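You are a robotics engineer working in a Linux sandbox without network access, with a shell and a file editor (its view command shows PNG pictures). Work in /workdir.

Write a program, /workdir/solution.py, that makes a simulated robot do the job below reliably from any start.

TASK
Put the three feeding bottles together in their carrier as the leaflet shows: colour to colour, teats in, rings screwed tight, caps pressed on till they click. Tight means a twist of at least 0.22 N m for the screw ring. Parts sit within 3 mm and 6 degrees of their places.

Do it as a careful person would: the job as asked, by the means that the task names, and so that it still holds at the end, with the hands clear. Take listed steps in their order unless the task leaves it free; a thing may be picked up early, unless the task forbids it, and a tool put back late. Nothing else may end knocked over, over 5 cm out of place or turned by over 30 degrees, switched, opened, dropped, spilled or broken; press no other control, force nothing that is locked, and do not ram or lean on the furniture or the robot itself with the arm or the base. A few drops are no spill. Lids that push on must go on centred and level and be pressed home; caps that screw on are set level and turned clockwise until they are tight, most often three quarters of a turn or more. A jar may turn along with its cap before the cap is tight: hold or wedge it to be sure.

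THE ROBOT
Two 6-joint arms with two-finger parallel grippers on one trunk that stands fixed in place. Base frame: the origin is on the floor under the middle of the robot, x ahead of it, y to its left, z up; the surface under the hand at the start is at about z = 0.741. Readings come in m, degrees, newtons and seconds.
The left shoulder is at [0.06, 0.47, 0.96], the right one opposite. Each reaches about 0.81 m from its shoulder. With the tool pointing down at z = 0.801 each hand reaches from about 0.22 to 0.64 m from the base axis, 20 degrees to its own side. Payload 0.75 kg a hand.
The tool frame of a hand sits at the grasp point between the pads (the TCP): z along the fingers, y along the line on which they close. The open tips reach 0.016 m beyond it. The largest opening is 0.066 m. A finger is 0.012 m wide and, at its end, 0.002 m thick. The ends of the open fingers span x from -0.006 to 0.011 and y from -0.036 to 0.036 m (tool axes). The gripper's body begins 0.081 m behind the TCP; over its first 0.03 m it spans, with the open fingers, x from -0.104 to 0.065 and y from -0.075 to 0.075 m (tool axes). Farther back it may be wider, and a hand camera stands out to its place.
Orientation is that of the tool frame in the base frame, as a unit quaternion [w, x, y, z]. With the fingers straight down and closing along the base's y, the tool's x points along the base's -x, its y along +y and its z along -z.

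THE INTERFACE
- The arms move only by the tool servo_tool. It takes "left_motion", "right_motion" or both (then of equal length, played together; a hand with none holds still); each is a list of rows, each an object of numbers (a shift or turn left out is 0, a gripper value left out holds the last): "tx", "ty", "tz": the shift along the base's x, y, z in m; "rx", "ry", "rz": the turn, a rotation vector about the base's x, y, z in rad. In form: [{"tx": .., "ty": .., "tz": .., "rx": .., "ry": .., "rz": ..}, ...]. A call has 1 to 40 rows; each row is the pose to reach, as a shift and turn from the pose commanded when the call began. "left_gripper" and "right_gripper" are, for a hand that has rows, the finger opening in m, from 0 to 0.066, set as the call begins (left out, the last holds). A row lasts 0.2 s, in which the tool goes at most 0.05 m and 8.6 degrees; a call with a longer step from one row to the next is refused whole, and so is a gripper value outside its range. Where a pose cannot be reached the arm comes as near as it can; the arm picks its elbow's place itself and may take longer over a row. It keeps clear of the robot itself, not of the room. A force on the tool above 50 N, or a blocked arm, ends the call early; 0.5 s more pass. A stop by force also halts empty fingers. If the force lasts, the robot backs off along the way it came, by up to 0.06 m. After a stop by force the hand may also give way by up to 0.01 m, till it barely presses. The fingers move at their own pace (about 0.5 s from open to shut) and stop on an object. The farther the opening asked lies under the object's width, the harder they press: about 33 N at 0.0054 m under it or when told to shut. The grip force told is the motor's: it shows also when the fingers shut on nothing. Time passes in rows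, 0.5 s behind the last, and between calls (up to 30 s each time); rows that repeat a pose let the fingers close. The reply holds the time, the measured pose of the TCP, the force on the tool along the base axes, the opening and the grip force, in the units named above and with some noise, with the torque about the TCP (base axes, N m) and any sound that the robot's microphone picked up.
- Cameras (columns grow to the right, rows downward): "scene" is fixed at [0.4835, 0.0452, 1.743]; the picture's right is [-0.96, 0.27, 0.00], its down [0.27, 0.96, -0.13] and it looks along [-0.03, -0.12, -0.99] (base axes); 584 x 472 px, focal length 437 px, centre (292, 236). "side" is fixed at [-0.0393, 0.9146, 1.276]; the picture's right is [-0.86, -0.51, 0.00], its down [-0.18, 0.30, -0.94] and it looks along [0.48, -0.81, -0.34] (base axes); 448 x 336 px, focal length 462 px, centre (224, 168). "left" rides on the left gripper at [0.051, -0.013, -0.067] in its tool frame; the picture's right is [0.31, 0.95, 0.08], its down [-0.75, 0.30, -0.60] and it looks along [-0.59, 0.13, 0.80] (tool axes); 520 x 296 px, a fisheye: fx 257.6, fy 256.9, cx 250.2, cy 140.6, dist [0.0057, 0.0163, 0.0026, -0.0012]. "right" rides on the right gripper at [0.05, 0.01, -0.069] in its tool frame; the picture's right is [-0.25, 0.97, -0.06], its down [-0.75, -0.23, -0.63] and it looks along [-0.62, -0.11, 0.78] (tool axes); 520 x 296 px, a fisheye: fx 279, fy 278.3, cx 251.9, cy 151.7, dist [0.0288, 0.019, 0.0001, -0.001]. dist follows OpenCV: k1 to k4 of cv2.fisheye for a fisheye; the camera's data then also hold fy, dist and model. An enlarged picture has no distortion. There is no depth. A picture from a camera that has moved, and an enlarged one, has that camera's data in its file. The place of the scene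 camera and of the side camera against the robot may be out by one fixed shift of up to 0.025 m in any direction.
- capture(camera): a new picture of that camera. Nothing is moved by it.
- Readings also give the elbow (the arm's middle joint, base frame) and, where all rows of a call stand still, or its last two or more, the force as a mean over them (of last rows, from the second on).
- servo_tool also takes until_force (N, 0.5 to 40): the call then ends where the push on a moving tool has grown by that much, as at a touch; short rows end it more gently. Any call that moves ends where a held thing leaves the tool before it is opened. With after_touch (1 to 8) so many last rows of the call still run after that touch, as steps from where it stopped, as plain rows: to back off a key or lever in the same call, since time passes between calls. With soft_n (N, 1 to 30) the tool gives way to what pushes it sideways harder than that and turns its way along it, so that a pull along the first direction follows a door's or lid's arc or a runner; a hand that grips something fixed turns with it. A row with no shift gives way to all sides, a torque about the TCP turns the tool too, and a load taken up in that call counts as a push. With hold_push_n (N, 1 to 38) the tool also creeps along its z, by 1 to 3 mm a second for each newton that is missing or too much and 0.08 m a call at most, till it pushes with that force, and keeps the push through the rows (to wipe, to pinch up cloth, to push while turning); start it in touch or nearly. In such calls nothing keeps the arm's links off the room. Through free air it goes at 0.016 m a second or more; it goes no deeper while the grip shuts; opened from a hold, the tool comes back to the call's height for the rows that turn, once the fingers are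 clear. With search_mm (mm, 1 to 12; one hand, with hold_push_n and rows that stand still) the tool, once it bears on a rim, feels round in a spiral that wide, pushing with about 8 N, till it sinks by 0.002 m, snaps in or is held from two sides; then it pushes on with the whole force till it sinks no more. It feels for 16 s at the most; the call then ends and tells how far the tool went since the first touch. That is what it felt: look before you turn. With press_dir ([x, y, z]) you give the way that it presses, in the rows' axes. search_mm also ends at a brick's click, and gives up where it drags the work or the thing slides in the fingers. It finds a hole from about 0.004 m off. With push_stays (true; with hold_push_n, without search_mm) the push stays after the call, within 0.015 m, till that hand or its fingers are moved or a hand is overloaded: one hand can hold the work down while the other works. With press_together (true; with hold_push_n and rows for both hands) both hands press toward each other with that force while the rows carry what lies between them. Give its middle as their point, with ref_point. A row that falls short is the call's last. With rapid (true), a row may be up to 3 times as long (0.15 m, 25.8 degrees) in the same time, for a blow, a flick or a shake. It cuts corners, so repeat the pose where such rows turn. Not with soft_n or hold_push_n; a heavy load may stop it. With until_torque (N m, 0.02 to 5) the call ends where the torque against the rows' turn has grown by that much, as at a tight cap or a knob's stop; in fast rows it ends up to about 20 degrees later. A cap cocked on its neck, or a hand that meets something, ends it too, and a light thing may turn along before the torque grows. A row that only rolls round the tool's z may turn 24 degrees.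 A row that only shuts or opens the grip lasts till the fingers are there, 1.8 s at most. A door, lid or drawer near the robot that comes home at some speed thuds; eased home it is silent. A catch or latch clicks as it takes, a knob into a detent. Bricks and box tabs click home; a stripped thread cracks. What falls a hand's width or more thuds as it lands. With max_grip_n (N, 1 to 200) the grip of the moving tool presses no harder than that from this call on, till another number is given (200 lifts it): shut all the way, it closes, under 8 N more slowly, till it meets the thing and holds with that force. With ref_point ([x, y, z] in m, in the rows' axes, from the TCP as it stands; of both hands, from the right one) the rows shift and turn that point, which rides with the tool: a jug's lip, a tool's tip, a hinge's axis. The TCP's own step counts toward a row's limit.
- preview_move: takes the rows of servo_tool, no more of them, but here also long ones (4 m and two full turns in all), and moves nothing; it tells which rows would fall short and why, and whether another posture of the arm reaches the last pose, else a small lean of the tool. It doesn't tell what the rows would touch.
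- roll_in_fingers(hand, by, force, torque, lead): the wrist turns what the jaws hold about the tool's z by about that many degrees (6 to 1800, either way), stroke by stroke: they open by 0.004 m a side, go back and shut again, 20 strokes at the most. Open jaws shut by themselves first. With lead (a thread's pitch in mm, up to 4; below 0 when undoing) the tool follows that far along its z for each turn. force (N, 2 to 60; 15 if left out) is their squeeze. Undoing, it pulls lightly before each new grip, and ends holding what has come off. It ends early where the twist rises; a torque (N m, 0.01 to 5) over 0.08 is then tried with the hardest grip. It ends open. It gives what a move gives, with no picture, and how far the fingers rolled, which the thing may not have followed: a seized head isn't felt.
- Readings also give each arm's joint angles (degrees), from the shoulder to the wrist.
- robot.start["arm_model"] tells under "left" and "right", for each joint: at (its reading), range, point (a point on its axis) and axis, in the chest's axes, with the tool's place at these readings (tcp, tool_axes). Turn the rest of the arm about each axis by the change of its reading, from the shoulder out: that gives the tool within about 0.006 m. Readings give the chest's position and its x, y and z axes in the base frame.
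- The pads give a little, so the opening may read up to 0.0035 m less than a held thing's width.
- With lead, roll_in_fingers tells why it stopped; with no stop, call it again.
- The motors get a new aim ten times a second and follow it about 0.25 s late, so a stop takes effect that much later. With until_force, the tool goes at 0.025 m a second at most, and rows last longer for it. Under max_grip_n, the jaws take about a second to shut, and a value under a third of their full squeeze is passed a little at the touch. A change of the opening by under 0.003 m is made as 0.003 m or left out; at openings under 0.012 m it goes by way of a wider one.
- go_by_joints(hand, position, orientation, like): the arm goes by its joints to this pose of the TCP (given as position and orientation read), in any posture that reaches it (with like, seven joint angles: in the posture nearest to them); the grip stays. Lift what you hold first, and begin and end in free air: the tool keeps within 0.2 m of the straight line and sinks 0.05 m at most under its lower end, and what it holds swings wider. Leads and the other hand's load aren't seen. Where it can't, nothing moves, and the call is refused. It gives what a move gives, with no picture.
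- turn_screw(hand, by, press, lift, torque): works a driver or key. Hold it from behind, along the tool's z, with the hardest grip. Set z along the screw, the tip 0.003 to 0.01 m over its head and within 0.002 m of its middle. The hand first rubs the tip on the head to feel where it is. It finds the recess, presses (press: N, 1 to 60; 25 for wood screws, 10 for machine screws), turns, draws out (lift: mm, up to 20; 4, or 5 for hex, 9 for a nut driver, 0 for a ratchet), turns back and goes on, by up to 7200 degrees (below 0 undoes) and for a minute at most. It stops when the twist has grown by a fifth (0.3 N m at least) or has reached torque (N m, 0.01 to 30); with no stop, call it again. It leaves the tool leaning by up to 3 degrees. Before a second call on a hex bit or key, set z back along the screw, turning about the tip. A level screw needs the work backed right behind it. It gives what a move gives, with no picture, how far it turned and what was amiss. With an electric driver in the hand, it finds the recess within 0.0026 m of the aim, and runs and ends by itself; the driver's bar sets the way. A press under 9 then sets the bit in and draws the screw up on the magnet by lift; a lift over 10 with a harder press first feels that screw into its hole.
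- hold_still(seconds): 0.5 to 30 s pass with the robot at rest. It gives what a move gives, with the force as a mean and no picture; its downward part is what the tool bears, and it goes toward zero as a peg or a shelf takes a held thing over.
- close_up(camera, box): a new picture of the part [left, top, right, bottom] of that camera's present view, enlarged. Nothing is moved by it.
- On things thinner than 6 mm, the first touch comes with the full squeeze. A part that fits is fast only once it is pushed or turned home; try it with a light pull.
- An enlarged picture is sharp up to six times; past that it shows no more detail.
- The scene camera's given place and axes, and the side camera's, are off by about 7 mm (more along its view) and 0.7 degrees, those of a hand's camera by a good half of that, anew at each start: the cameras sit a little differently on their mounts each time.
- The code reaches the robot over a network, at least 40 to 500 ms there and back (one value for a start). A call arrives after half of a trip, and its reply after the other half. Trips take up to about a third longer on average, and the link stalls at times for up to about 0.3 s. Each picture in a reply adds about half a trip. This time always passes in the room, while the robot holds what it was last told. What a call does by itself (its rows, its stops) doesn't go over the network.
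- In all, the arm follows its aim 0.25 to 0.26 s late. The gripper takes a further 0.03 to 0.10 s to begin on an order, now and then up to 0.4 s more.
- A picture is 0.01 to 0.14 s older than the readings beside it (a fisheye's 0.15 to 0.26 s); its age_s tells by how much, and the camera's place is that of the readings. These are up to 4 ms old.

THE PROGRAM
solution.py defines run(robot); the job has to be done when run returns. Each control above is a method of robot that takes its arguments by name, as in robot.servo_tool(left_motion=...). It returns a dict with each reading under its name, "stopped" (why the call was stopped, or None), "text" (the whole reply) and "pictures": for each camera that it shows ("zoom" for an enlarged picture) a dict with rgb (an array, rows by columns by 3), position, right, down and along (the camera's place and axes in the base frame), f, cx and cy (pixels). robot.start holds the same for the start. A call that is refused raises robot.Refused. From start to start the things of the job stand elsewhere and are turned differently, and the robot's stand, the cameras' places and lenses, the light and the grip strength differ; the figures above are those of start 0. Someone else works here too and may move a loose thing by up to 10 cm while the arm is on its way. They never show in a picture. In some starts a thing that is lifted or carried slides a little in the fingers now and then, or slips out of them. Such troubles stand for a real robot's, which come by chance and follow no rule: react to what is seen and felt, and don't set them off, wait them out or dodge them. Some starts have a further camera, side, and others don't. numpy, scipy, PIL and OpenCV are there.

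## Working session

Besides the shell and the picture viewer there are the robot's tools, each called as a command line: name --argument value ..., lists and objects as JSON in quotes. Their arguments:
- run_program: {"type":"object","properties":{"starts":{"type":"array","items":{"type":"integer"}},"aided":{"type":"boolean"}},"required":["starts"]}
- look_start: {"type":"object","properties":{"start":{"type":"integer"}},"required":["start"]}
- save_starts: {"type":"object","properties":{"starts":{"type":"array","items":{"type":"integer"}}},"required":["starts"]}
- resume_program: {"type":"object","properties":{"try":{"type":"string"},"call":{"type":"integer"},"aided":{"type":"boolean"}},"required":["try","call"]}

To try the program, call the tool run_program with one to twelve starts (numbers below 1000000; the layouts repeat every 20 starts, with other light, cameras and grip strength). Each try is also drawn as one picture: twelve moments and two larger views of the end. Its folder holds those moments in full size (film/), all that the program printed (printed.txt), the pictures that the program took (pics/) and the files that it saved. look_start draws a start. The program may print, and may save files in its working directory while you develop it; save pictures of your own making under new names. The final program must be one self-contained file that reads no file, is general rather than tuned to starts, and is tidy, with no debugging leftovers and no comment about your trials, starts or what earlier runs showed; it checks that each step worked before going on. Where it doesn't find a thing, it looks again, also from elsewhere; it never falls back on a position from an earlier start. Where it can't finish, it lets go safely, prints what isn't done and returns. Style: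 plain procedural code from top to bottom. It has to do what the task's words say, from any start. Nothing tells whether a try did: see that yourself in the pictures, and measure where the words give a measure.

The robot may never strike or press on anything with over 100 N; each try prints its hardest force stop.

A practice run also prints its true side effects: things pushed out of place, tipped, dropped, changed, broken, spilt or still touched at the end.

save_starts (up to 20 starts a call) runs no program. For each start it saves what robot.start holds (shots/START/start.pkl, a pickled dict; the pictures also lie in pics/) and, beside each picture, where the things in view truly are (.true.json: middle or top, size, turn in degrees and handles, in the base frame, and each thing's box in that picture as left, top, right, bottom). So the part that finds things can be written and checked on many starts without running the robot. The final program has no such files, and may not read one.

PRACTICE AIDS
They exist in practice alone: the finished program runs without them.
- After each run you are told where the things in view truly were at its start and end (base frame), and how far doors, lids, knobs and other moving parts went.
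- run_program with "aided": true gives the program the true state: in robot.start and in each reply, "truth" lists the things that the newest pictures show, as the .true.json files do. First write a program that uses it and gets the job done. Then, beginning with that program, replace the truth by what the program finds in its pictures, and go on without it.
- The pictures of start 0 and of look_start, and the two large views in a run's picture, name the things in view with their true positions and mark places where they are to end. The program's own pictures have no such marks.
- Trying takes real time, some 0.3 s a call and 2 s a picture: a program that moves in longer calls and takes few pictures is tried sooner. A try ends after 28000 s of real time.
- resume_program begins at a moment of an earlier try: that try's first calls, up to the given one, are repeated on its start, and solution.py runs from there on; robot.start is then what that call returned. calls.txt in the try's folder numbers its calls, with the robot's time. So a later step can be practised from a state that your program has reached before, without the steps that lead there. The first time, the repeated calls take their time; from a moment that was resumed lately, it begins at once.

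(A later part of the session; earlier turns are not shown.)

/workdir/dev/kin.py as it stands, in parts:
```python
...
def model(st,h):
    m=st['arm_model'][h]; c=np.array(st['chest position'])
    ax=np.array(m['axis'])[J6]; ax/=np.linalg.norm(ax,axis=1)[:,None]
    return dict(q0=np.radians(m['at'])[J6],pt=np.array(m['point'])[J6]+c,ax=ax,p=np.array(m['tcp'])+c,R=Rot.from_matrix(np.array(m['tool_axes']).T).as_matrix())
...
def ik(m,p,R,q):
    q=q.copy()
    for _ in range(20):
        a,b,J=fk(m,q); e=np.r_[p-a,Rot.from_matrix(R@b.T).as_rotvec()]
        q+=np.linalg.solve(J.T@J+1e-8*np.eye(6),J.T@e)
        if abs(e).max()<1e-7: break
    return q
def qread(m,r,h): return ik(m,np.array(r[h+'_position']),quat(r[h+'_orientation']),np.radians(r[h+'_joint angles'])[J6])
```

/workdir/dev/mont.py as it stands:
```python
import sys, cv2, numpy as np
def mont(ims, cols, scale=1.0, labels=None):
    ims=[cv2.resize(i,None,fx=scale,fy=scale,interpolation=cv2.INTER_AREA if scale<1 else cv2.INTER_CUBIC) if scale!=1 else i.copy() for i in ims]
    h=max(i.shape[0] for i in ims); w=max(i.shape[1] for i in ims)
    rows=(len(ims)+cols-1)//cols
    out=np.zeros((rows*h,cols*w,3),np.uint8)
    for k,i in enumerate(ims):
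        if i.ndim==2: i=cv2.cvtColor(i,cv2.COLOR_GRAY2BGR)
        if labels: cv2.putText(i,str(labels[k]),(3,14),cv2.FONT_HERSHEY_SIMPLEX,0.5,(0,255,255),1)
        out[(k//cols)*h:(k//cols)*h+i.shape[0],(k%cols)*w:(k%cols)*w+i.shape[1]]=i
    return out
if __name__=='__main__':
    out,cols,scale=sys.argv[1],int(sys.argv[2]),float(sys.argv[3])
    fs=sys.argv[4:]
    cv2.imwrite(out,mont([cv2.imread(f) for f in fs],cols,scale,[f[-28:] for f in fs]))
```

```bash
cd /workdir; cat > dev/a1.py <<'E'
import sys,pickle; sys.path.insert(0,'dev')
from kin import *
np.set_printoptions(precision=2,suppress=True,linewidth=200,floatmode='fixed',sign=' ')
L=pickle.load(open('runs/003_start0/log.pkl','rb'))
st=L[0][2]
for h in('right',):
    m=model(st,h)
    pc=np.array(st[h+'_position']); Rc=np.diag([-1.,1,-1])
    qp=None
    for i,(n,kw,r) in enumerate(L):
        if n!='servo_tool' or h+'_motion' not in kw: continue
        q=qread(m,r,h)
        rows=kw[h+'_motion']
        w=rows[-1]
        w2=[x for x in rows if x!=w]; w2=w2[-1] if w2 else dict(tx=0,ty=0,tz=0,rx=0,ry=0,rz=0)
        ap=lambda w:(pc+[w['tx'],w['ty'],w['tz']],Rot.from_rotvec([w['rx'],w['ry'],w['rz']]).as_matrix()@Rc)
        qb=ik(m,*ap(w2),q)
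        pc,Rc=ap(w)
        qc=ik(m,pc,Rc,q)
        if i>17 and not 33<i<56: print(i,'v',np.degrees(qc-qb),'e',np.degrees(qc-q),np.array(r.get(h+'_mean force',r[h+'_wrist_force'])))
E
python3 dev/a1.py; R=runs/003_start0/pics; python3 dev/mont.py v/a.png 4 0.9 $R/{005,007,013,016}_right.png $R/{008,014,017,019}_zoom.png
```

```text
18 v [-0.17  0.27 -0.44  0.00  0.17 -0.17] e [-0.10  0.05 -0.26  0.03 -0.76  0.12] [-5.79 -4.93 -0.47]
19 v [-0.17  0.27 -0.44  0.00  0.17 -0.17] e [-0.03 -0.15  0.07  0.03 -0.89  0.19] [-5.57 -5.04 -0.59]
20 v [-0.17  0.27 -0.45  0.00  0.18 -0.17] e [-0.04 -0.10 -0.10  0.03 -0.78  0.18] [-5.68 -5.01 -0.84]
21 v [-0.17  0.27 -0.45  0.00  0.18 -0.17] e [-0.03 -0.09  0.14  0.04 -1.02  0.19] [-5.76 -4.80 -0.88]
22 v [-0.17  0.27 -0.45  0.00  0.18 -0.17] e [-0.03 -0.06  0.07  0.04 -0.98  0.18] [-5.93 -5.05 -0.85]
23 v [ 0.17 -0.27  0.45 -0.00 -0.18  0.17] e [ 0.16 -0.33  0.52 -0.05 -1.24  0.41] [-2.02 -2.03 -0.37]
24 v [ 0.17 -0.27  0.45 -0.00 -0.18  0.17] e [ 0.33 -0.55  0.89 -0.06 -1.23  0.59] [ 1.34  1.50  0.87]
25 v [ 0.17 -0.27  0.45 -0.00 -0.18  0.17] e [ 0.32 -0.83  1.01 -0.05 -1.23  0.69] [ 3.00  2.98  0.94]
26 v [ 0.17 -0.27  0.44 -0.00 -0.17  0.17] e [ 0.35 -1.11  1.14 -0.13 -1.33  0.62] [ 4.71  4.05  0.55]
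27 v [ 0.17 -0.27  0.44 -0.00 -0.17  0.17] e [ 0.29 -1.41  1.00 -0.12 -1.37  0.67] [ 6.14  5.58 -0.25]
28 v [ 0.17 -0.26  0.44 -0.00 -0.17  0.17] e [ 0.28 -1.50  0.92 -0.04 -1.28  0.64] [ 6.57  5.89 -0.62]
29 v [ 0.17 -0.26  0.43 -0.00 -0.17  0.17] e [ 0.35 -1.62  0.99 -0.04 -1.23  0.71] [ 6.70  6.14 -0.93]
30 v [ 0.17 -0.26  0.43 -0.00 -0.17  0.17] e [ 0.27 -1.60  1.10 -0.05 -1.36  0.64] [ 6.49  5.86 -0.68]
31 v [-0.17  0.26 -0.43  0.00  0.17 -0.17] e [ 0.10 -1.34  0.67 -0.05 -1.19  0.46] [ 3.06  2.82 -1.39]
32 v [-0.17  0.26 -0.43  0.00  0.17 -0.17] e [-0.07 -1.07  0.25 -0.04 -1.04  0.29] [-1.70 -1.47 -2.49]
33 v [-0.17  0.26 -0.44  0.00  0.17 -0.17] e [-0.01 -0.81  0.17 -0.13 -1.14  0.27] [-2.96 -2.66 -1.97]
56 v [ 0.18  0.25 -0.41 -0.00  0.16  0.18] e [ 0.19 -1.18  0.22 -0.02 -1.06  0.43] [-0.45 -0.21 -2.63]
57 v [ 0.18  0.25 -0.41 -0.00  0.16  0.18] e [ 0.19 -0.95  0.29 -0.12 -1.12  0.58] [-2.19 -2.12 -2.29]
58 v [ 0.00 -0.14 -0.18  0.00  0.32 -0.00] e [ 0.15 -1.08  0.21 -0.03 -0.99  0.50] [-1.24 -1.24 -2.15]
59 v [ 0.00 -0.13 -0.19  0.00  0.32 -0.00] e [ 0.15 -1.23  0.01 -0.02 -0.97  0.50] [-1.11 -1.16 -2.96]
60 v [ 0.00 -0.13 -0.19  0.00  0.32 -0.00] e [ 0.15 -1.30  0.09 -0.02 -0.98  0.50] [-1.16 -1.01 -3.26]
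61 v [ 0.00 -0.13 -0.19  0.00  0.32 -0.00] e [ 0.15 -1.51  0.10 -0.01 -1.11  0.50] [ 0.22 -0.39 -3.98]
62 v [ 0.00 -0.13 -0.19  0.00  0.32 -0.00] e [ 0.17 -1.59  0.04 -0.09 -1.04  0.54] [ 0.14  0.04 -3.86]
63 v [-0.00  0.13  0.19 -0.00 -0.32  0.00] e [ 0.17 -1.46  0.23 -0.09 -1.37  0.54] [ 1.15  0.97 -2.74]
65 v [-0.00  0.13  0.19 -0.00 -0.32  0.00] e [ 0.16 -1.25  0.34 -0.02 -1.27  0.51] [ 2.24  1.91 -1.75]
67 v [-0.00  0.13  0.19 -0.00 -0.32  0.00] e [ 0.18 -1.20  0.66 -0.03 -1.33  0.53] [ 2.77  3.13 -0.82]
69 v [-0.00  0.13  0.19 -0.00 -0.32  0.00] e [ 0.20 -1.08  0.86 -0.13 -1.40  0.59] [ 2.89  3.00 -0.09]
71 v [-0.00  0.14  0.18 -0.00 -0.32  0.00] e [ 0.17 -0.96  1.10 -0.05 -1.51  0.53] [ 3.12  3.17  0.39]
73 v [-0.00  0.14  0.18 -0.00 -0.32  0.00] e [ 0.14 -0.78  1.02  0.03 -1.37  0.47] [ 4.06  3.41  1.04]
75 v [-0.00  0.14  0.18 -0.00 -0.32  0.00] e [ 0.16 -0.64  0.93 -0.06 -1.34  0.53] [ 3.53  3.20  1.00]
77 v [-0.00  0.14  0.17 -0.00 -0.32  0.00] e [ 0.17 -0.50  0.78 -0.07 -1.17  0.55] [ 3.01  3.03  1.25]
79 v [ 0.00 -0.14 -0.17  0.00  0.32 -0.00] e [ 0.17 -0.64  0.60 -0.07 -0.85  0.54] [ 2.21  1.87 -0.22]
80 v [ 0.00 -0.14 -0.18  0.00  0.32 -0.00] e [ 0.17 -0.75  0.39 -0.05 -0.86  0.54] [ 1.63  1.04 -0.67]
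81 v [ 0.00 -0.14 -0.18  0.00  0.32 -0.00] e [ 0.20 -0.94  0.26 -0.13 -0.94  0.59] [-0.26 -0.34 -1.57]
82 v [ 0.08  3.85 -9.13  0.13  5.00  0.10] e [ 0.03 -0.38  0.49 -0.15 -1.08  0.41] [-5.93 -5.93 -0.99]
84 v [-0.05  1.58  1.58 -0.01 -2.95 -0.04] e [-0.21 -0.13  0.63  0.11 -1.38  0.10] [-0.14  0.08  1.96]
86 v [-0.29 -2.77 -0.20  0.05  2.99 -0.29] e [-0.18 -1.95  1.61  0.32 -1.19  0.12] [ 6.58  6.30  0.63]
88 v [ 0.00  0.00 -0.00 -0.00  0.00 -0.00] e [-0.04 -0.45  0.61 -0.05 -1.49 -0.04] [-6.65 -5.29 -1.19]
90 v [ 0.00  0.00  0.00  0.00  0.00  0.00] e [-0.05 -0.46  0.61 -0.22 -1.48 -0.02] [-7.19 -5.27 -0.71]
92 v [ 0.52  0.54 -0.99  0.12  0.61  8.45] e [ 0.33 -0.81  1.15 -0.07 -1.64  0.66] [-7.52 -8.60 -1.88]
94 v [-0.29  0.84 -1.58 -0.15  0.30  6.78] e [-0.19 -0.87  1.31  0.03 -1.63  0.29] [-4.01 -3.79  0.01]
96 v [ -0.87  -0.88   1.93   2.83  -2.04 -10.35] e [-0.09 -1.45  0.87  0.16 -1.17 -0.10] [ 5.72  5.75 -1.36]
98 v [-0.01  0.51  3.16 -5.18 -9.40  4.92] e [-0.06 -0.78  0.91 -1.25 -1.90  1.58] [ 4.20  3.96 -1.14]
100 v [ 1.12  2.13 -4.37  1.76  6.84  4.57] e [ 0.17  0.02  0.04 -0.35 -0.95  0.87] [-3.62 -5.07  0.28]
102 v [ -1.68   1.76  -3.17   4.91   1.93 -11.08] e [-0.17  0.28 -0.62 -0.01 -0.66  0.16] [-5.69 -4.96 -0.06]
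104 v [-0.83 -5.37  5.69  0.20 -0.41 -0.95] e [ 0.19 -0.79  0.91 -0.45 -1.93  0.74] [ 4.62  4.15 -0.49]
106 v [ 0.00 -0.00  0.00  0.00 -0.00  0.00] e [-0.08  0.37 -0.26 -0.07 -0.81  0.53] [-5.35 -3.04 -0.75]
108 v [ 0.00  0.00  0.00  0.00  0.00  0.00] e [-0.13  0.38  0.53  0.21 -1.08 -0.02] [ 1.22  0.58  2.19]
110 v [-0.07  5.16 -6.42  0.13  1.52 -0.31] e [-0.22  0.41 -0.66  0.27 -0.69  0.08] [-5.58 -2.43  0.45]
112 v [-2.21  1.99 -4.93  0.07  2.77 -2.17] e [ 0.15 -0.16  0.09 -0.01 -0.96  0.04] [-7.20 -1.90  0.35]
114 v [ 0.30 -1.35  2.29  0.05 -0.87 -7.32] e [ 0.01 -1.33  1.01  0.10 -1.64 -0.01] [ 7.21  2.00 -1.83]
116 v [  2.09  -1.52   4.25 -17.58  -6.73  24.77] e [ 0.13 -0.20  0.79 -1.91 -2.05  2.29] [ 5.15  1.97 -2.31]
118 v [ 0.88  0.53 -1.92  2.87  7.07  2.69] e [ 0.08  0.11  0.17  0.18 -1.51  0.35] [-2.80 -1.42 -1.61]
120 v [-5.40 -1.38 -2.24  0.13  3.75 -5.37] e [-0.63 -0.34 -0.07  0.32 -0.92 -0.55] [ 0.60 -0.20 -3.20]
```

View /workdir/v/a.png

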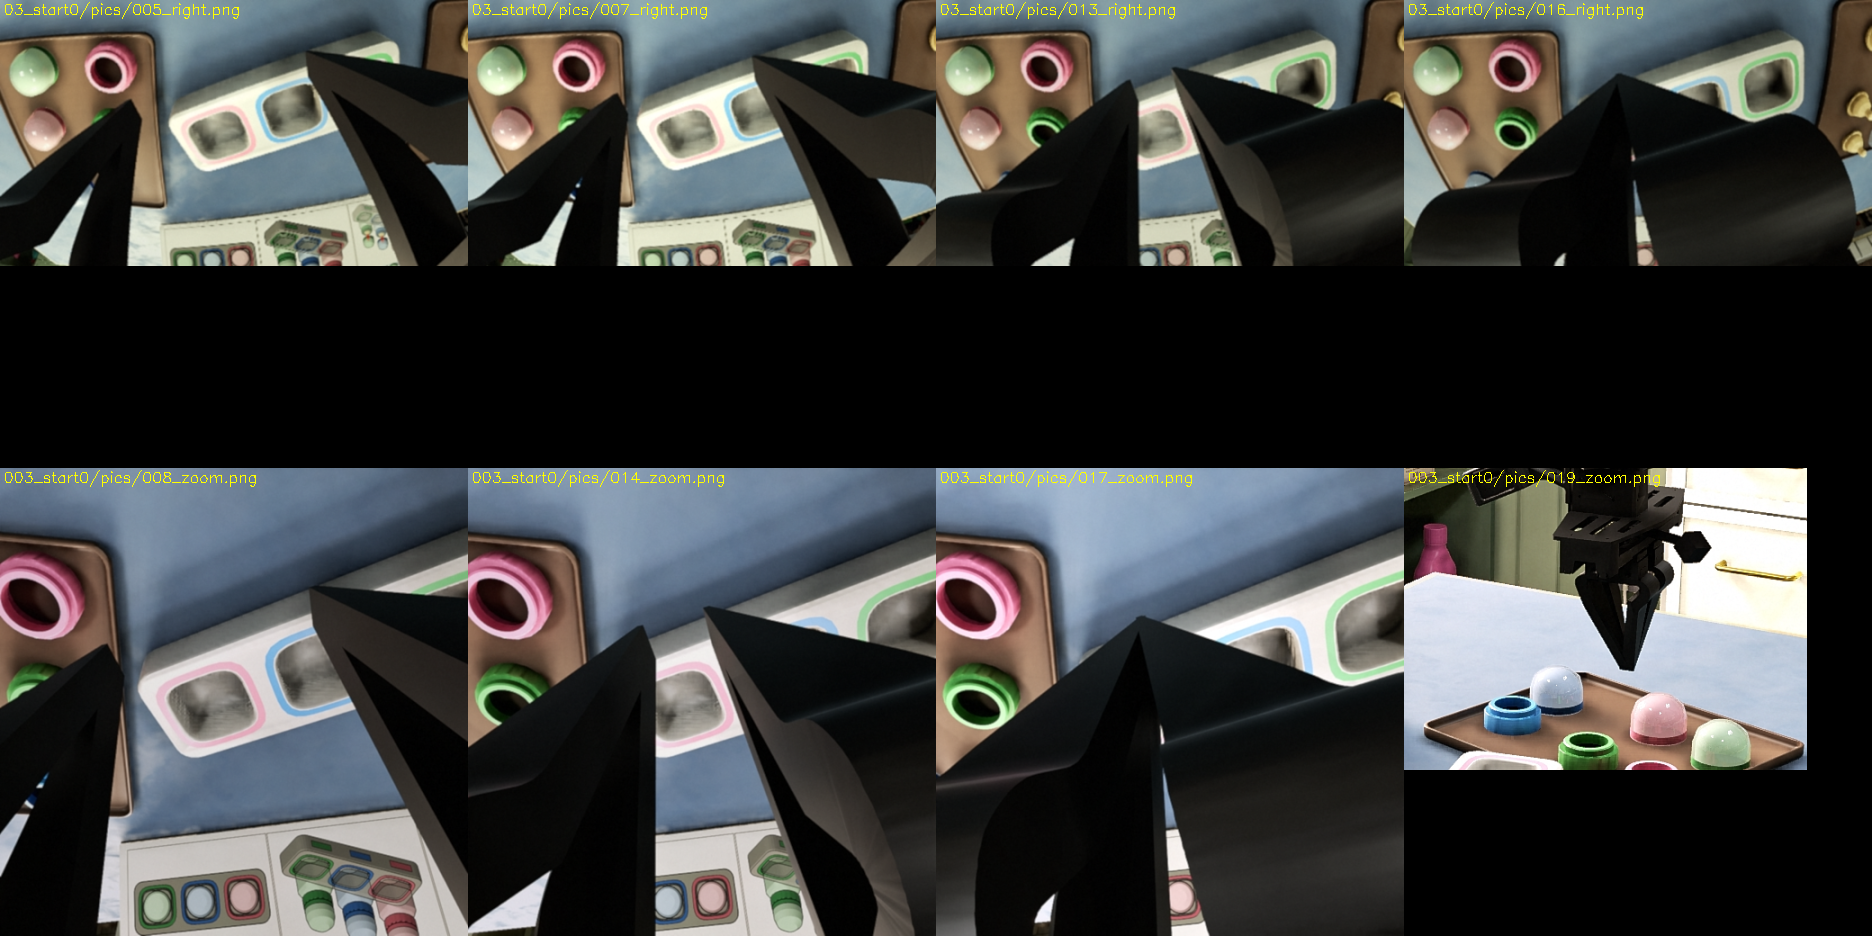

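```bash
cd /workdir; cat > dev/a2.py <<'E'
import cv2,numpy as np,sys
sys.path.insert(0,'dev')
from mont import mont
R='runs/002_start0/pics/'
def crop(f,x,y,w,k):
    im=cv2.imread(f)[y:y+w,x:x+w]
    im=cv2.resize(im,None,fx=k,fy=k,interpolation=cv2.INTER_CUBIC)
    return im
cv2.imwrite('v/a.png',mont([crop(R+'005_zoom.png',200,90,110,5),crop(R+'003_zoom.png',160,140,110,5),crop(R+'003_zoom.png',235,85,110,5),crop(R+'005_zoom.png',30,60,250,2.2),crop('runs/003_start0/pics/008_zoom.png',0,70,110,5),crop('runs/003_start0/pics/019_zoom.png',70,185,110,5)],3))
E
python3 dev/a2.py; R=runs/003_start0/pics; python3 dev/mont.py v/b.png 3 1.2 $R/{102,131,133,135,138,140}_right.png $R/{170,172,174,176,181,183}_left.png
```

```text
(no output)
```

View /workdir/v/a.png

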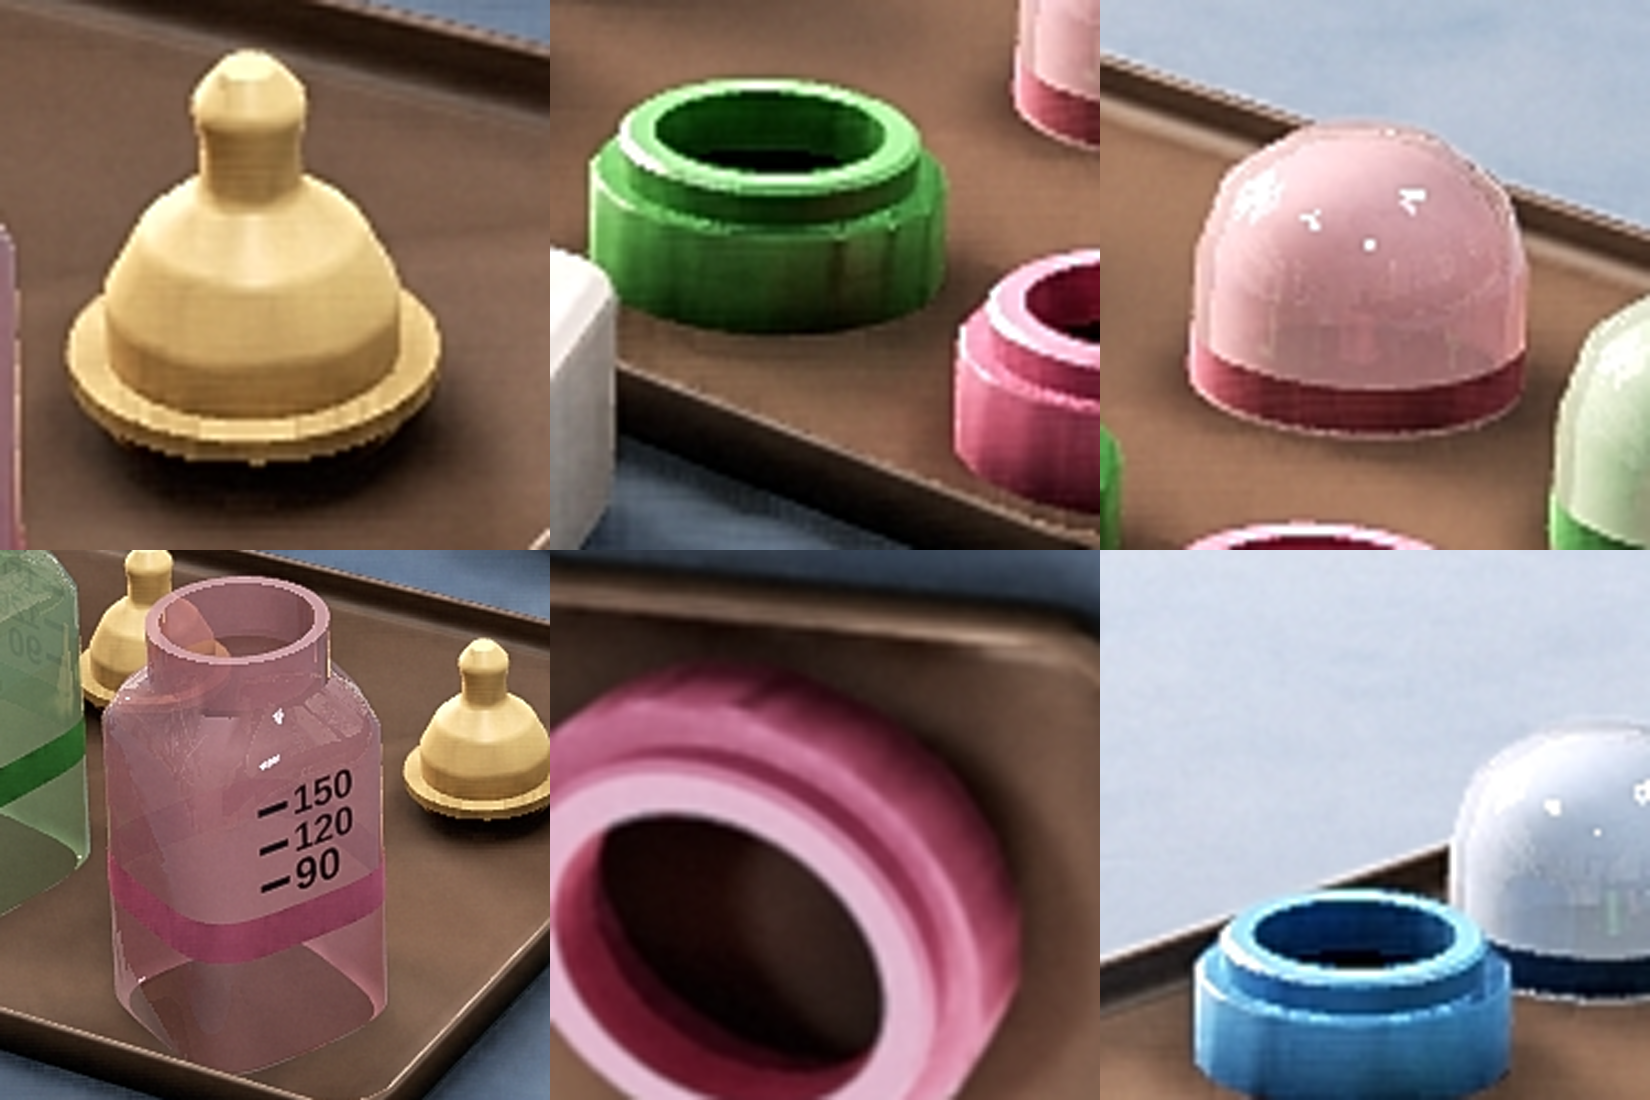

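View /workdir/v/b.png

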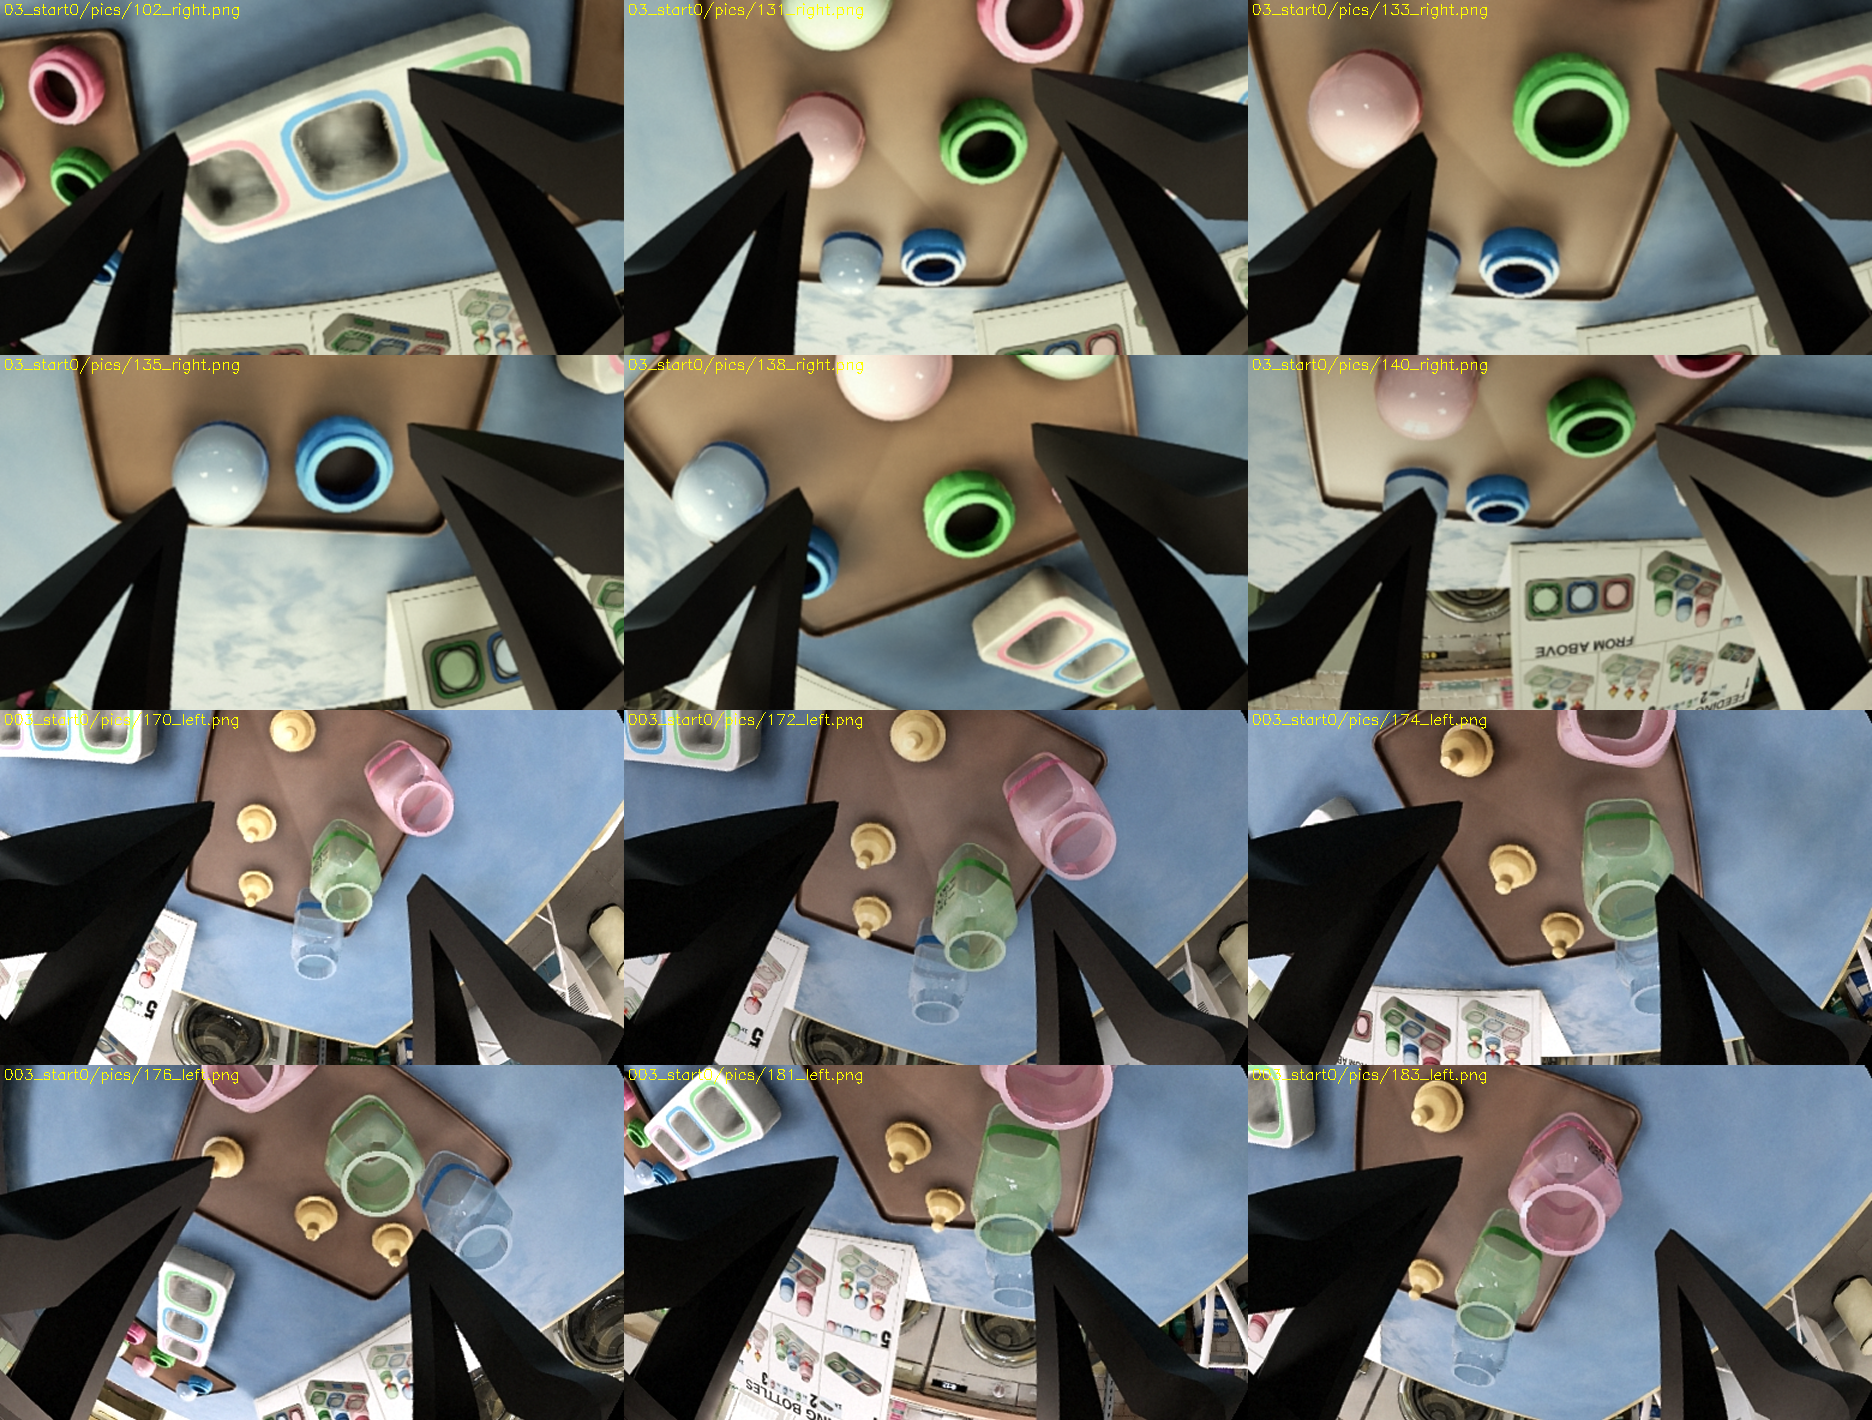

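```bash
cd /workdir; cat > dev/vis0.py <<'E'
import numpy as np, cv2
from scipy.spatial.transform import Rotation as Rot
def frame(R=np.eye(3),p=(0,0,0)):
    T=np.eye(4); T[:3,:3]=R; T[:3,3]=p; return T
def rotz(a): return Rot.from_rotvec([0,0,a]).as_matrix()
inv=np.linalg.inv
def apply(T,P): return P@T[:3,:3].T+T[:3,3]
def view(pic):
    v=dict(pic)
    v['T']=frame(Rot.from_matrix(np.array([pic['right'],pic['down'],pic['along']]).T).as_matrix(),pic['position'])
    v['lab']=cv2.cvtColor(pic['rgb'].astype(np.float32)/255,cv2.COLOR_RGB2Lab)
    return v
def pixels(v,C):
    x,y,z=np.moveaxis(C,-1,0)
    if v.get('model')=='fisheye':
        r=np.hypot(x,y)+1e-12; a=np.arctan2(r,z); k=v['dist']; a2=np.minimum(a*a,2.5)
        g=a*(1+a2*(k[0]+a2*(k[1]+a2*(k[2]+a2*k[3]))))/r
    else: g=1/np.maximum(z,1e-4)
    return np.stack([v['cx']+v['f']*g*x,v['cy']+v.get('fy',v['f'])*g*y],-1)-0.5
def project(v,P): return pixels(v,apply(inv(v['T']),P))
def sample(img,uv):
    uv=np.asarray(uv,np.float32); sh=uv.shape[:-1]
    u=uv.reshape(sh[0],-1,2)
    return cv2.remap(img,u,None,cv2.INTER_LINEAR,borderMode=cv2.BORDER_REPLICATE).reshape(sh+img.shape[2:])
def ortho(v,T,w,h,res):
    X,Y=np.meshgrid(np.arange(-w,w,res),np.arange(h,-h,-res))
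    return sample(v['rgb'],project(v,apply(T,np.stack([X,Y,0*X],-1))))
E
cat > dev/a3.py <<'E'
import sys,pickle; sys.path.insert(0,'dev')
from vis0 import *
L=pickle.load(open('runs/003_start0/log.pkl','rb'))
v=view(L[-3][2]['pictures']['zoom'])
im=ortho(v,frame(rotz(np.radians(100)),[0.491,-0.104,0.775]),0.16,0.08,0.0002)[...,::-1].copy()
cv2.imwrite('v/a.png',im)
E
python3 dev/a3.py
```

```text
(no output)
```

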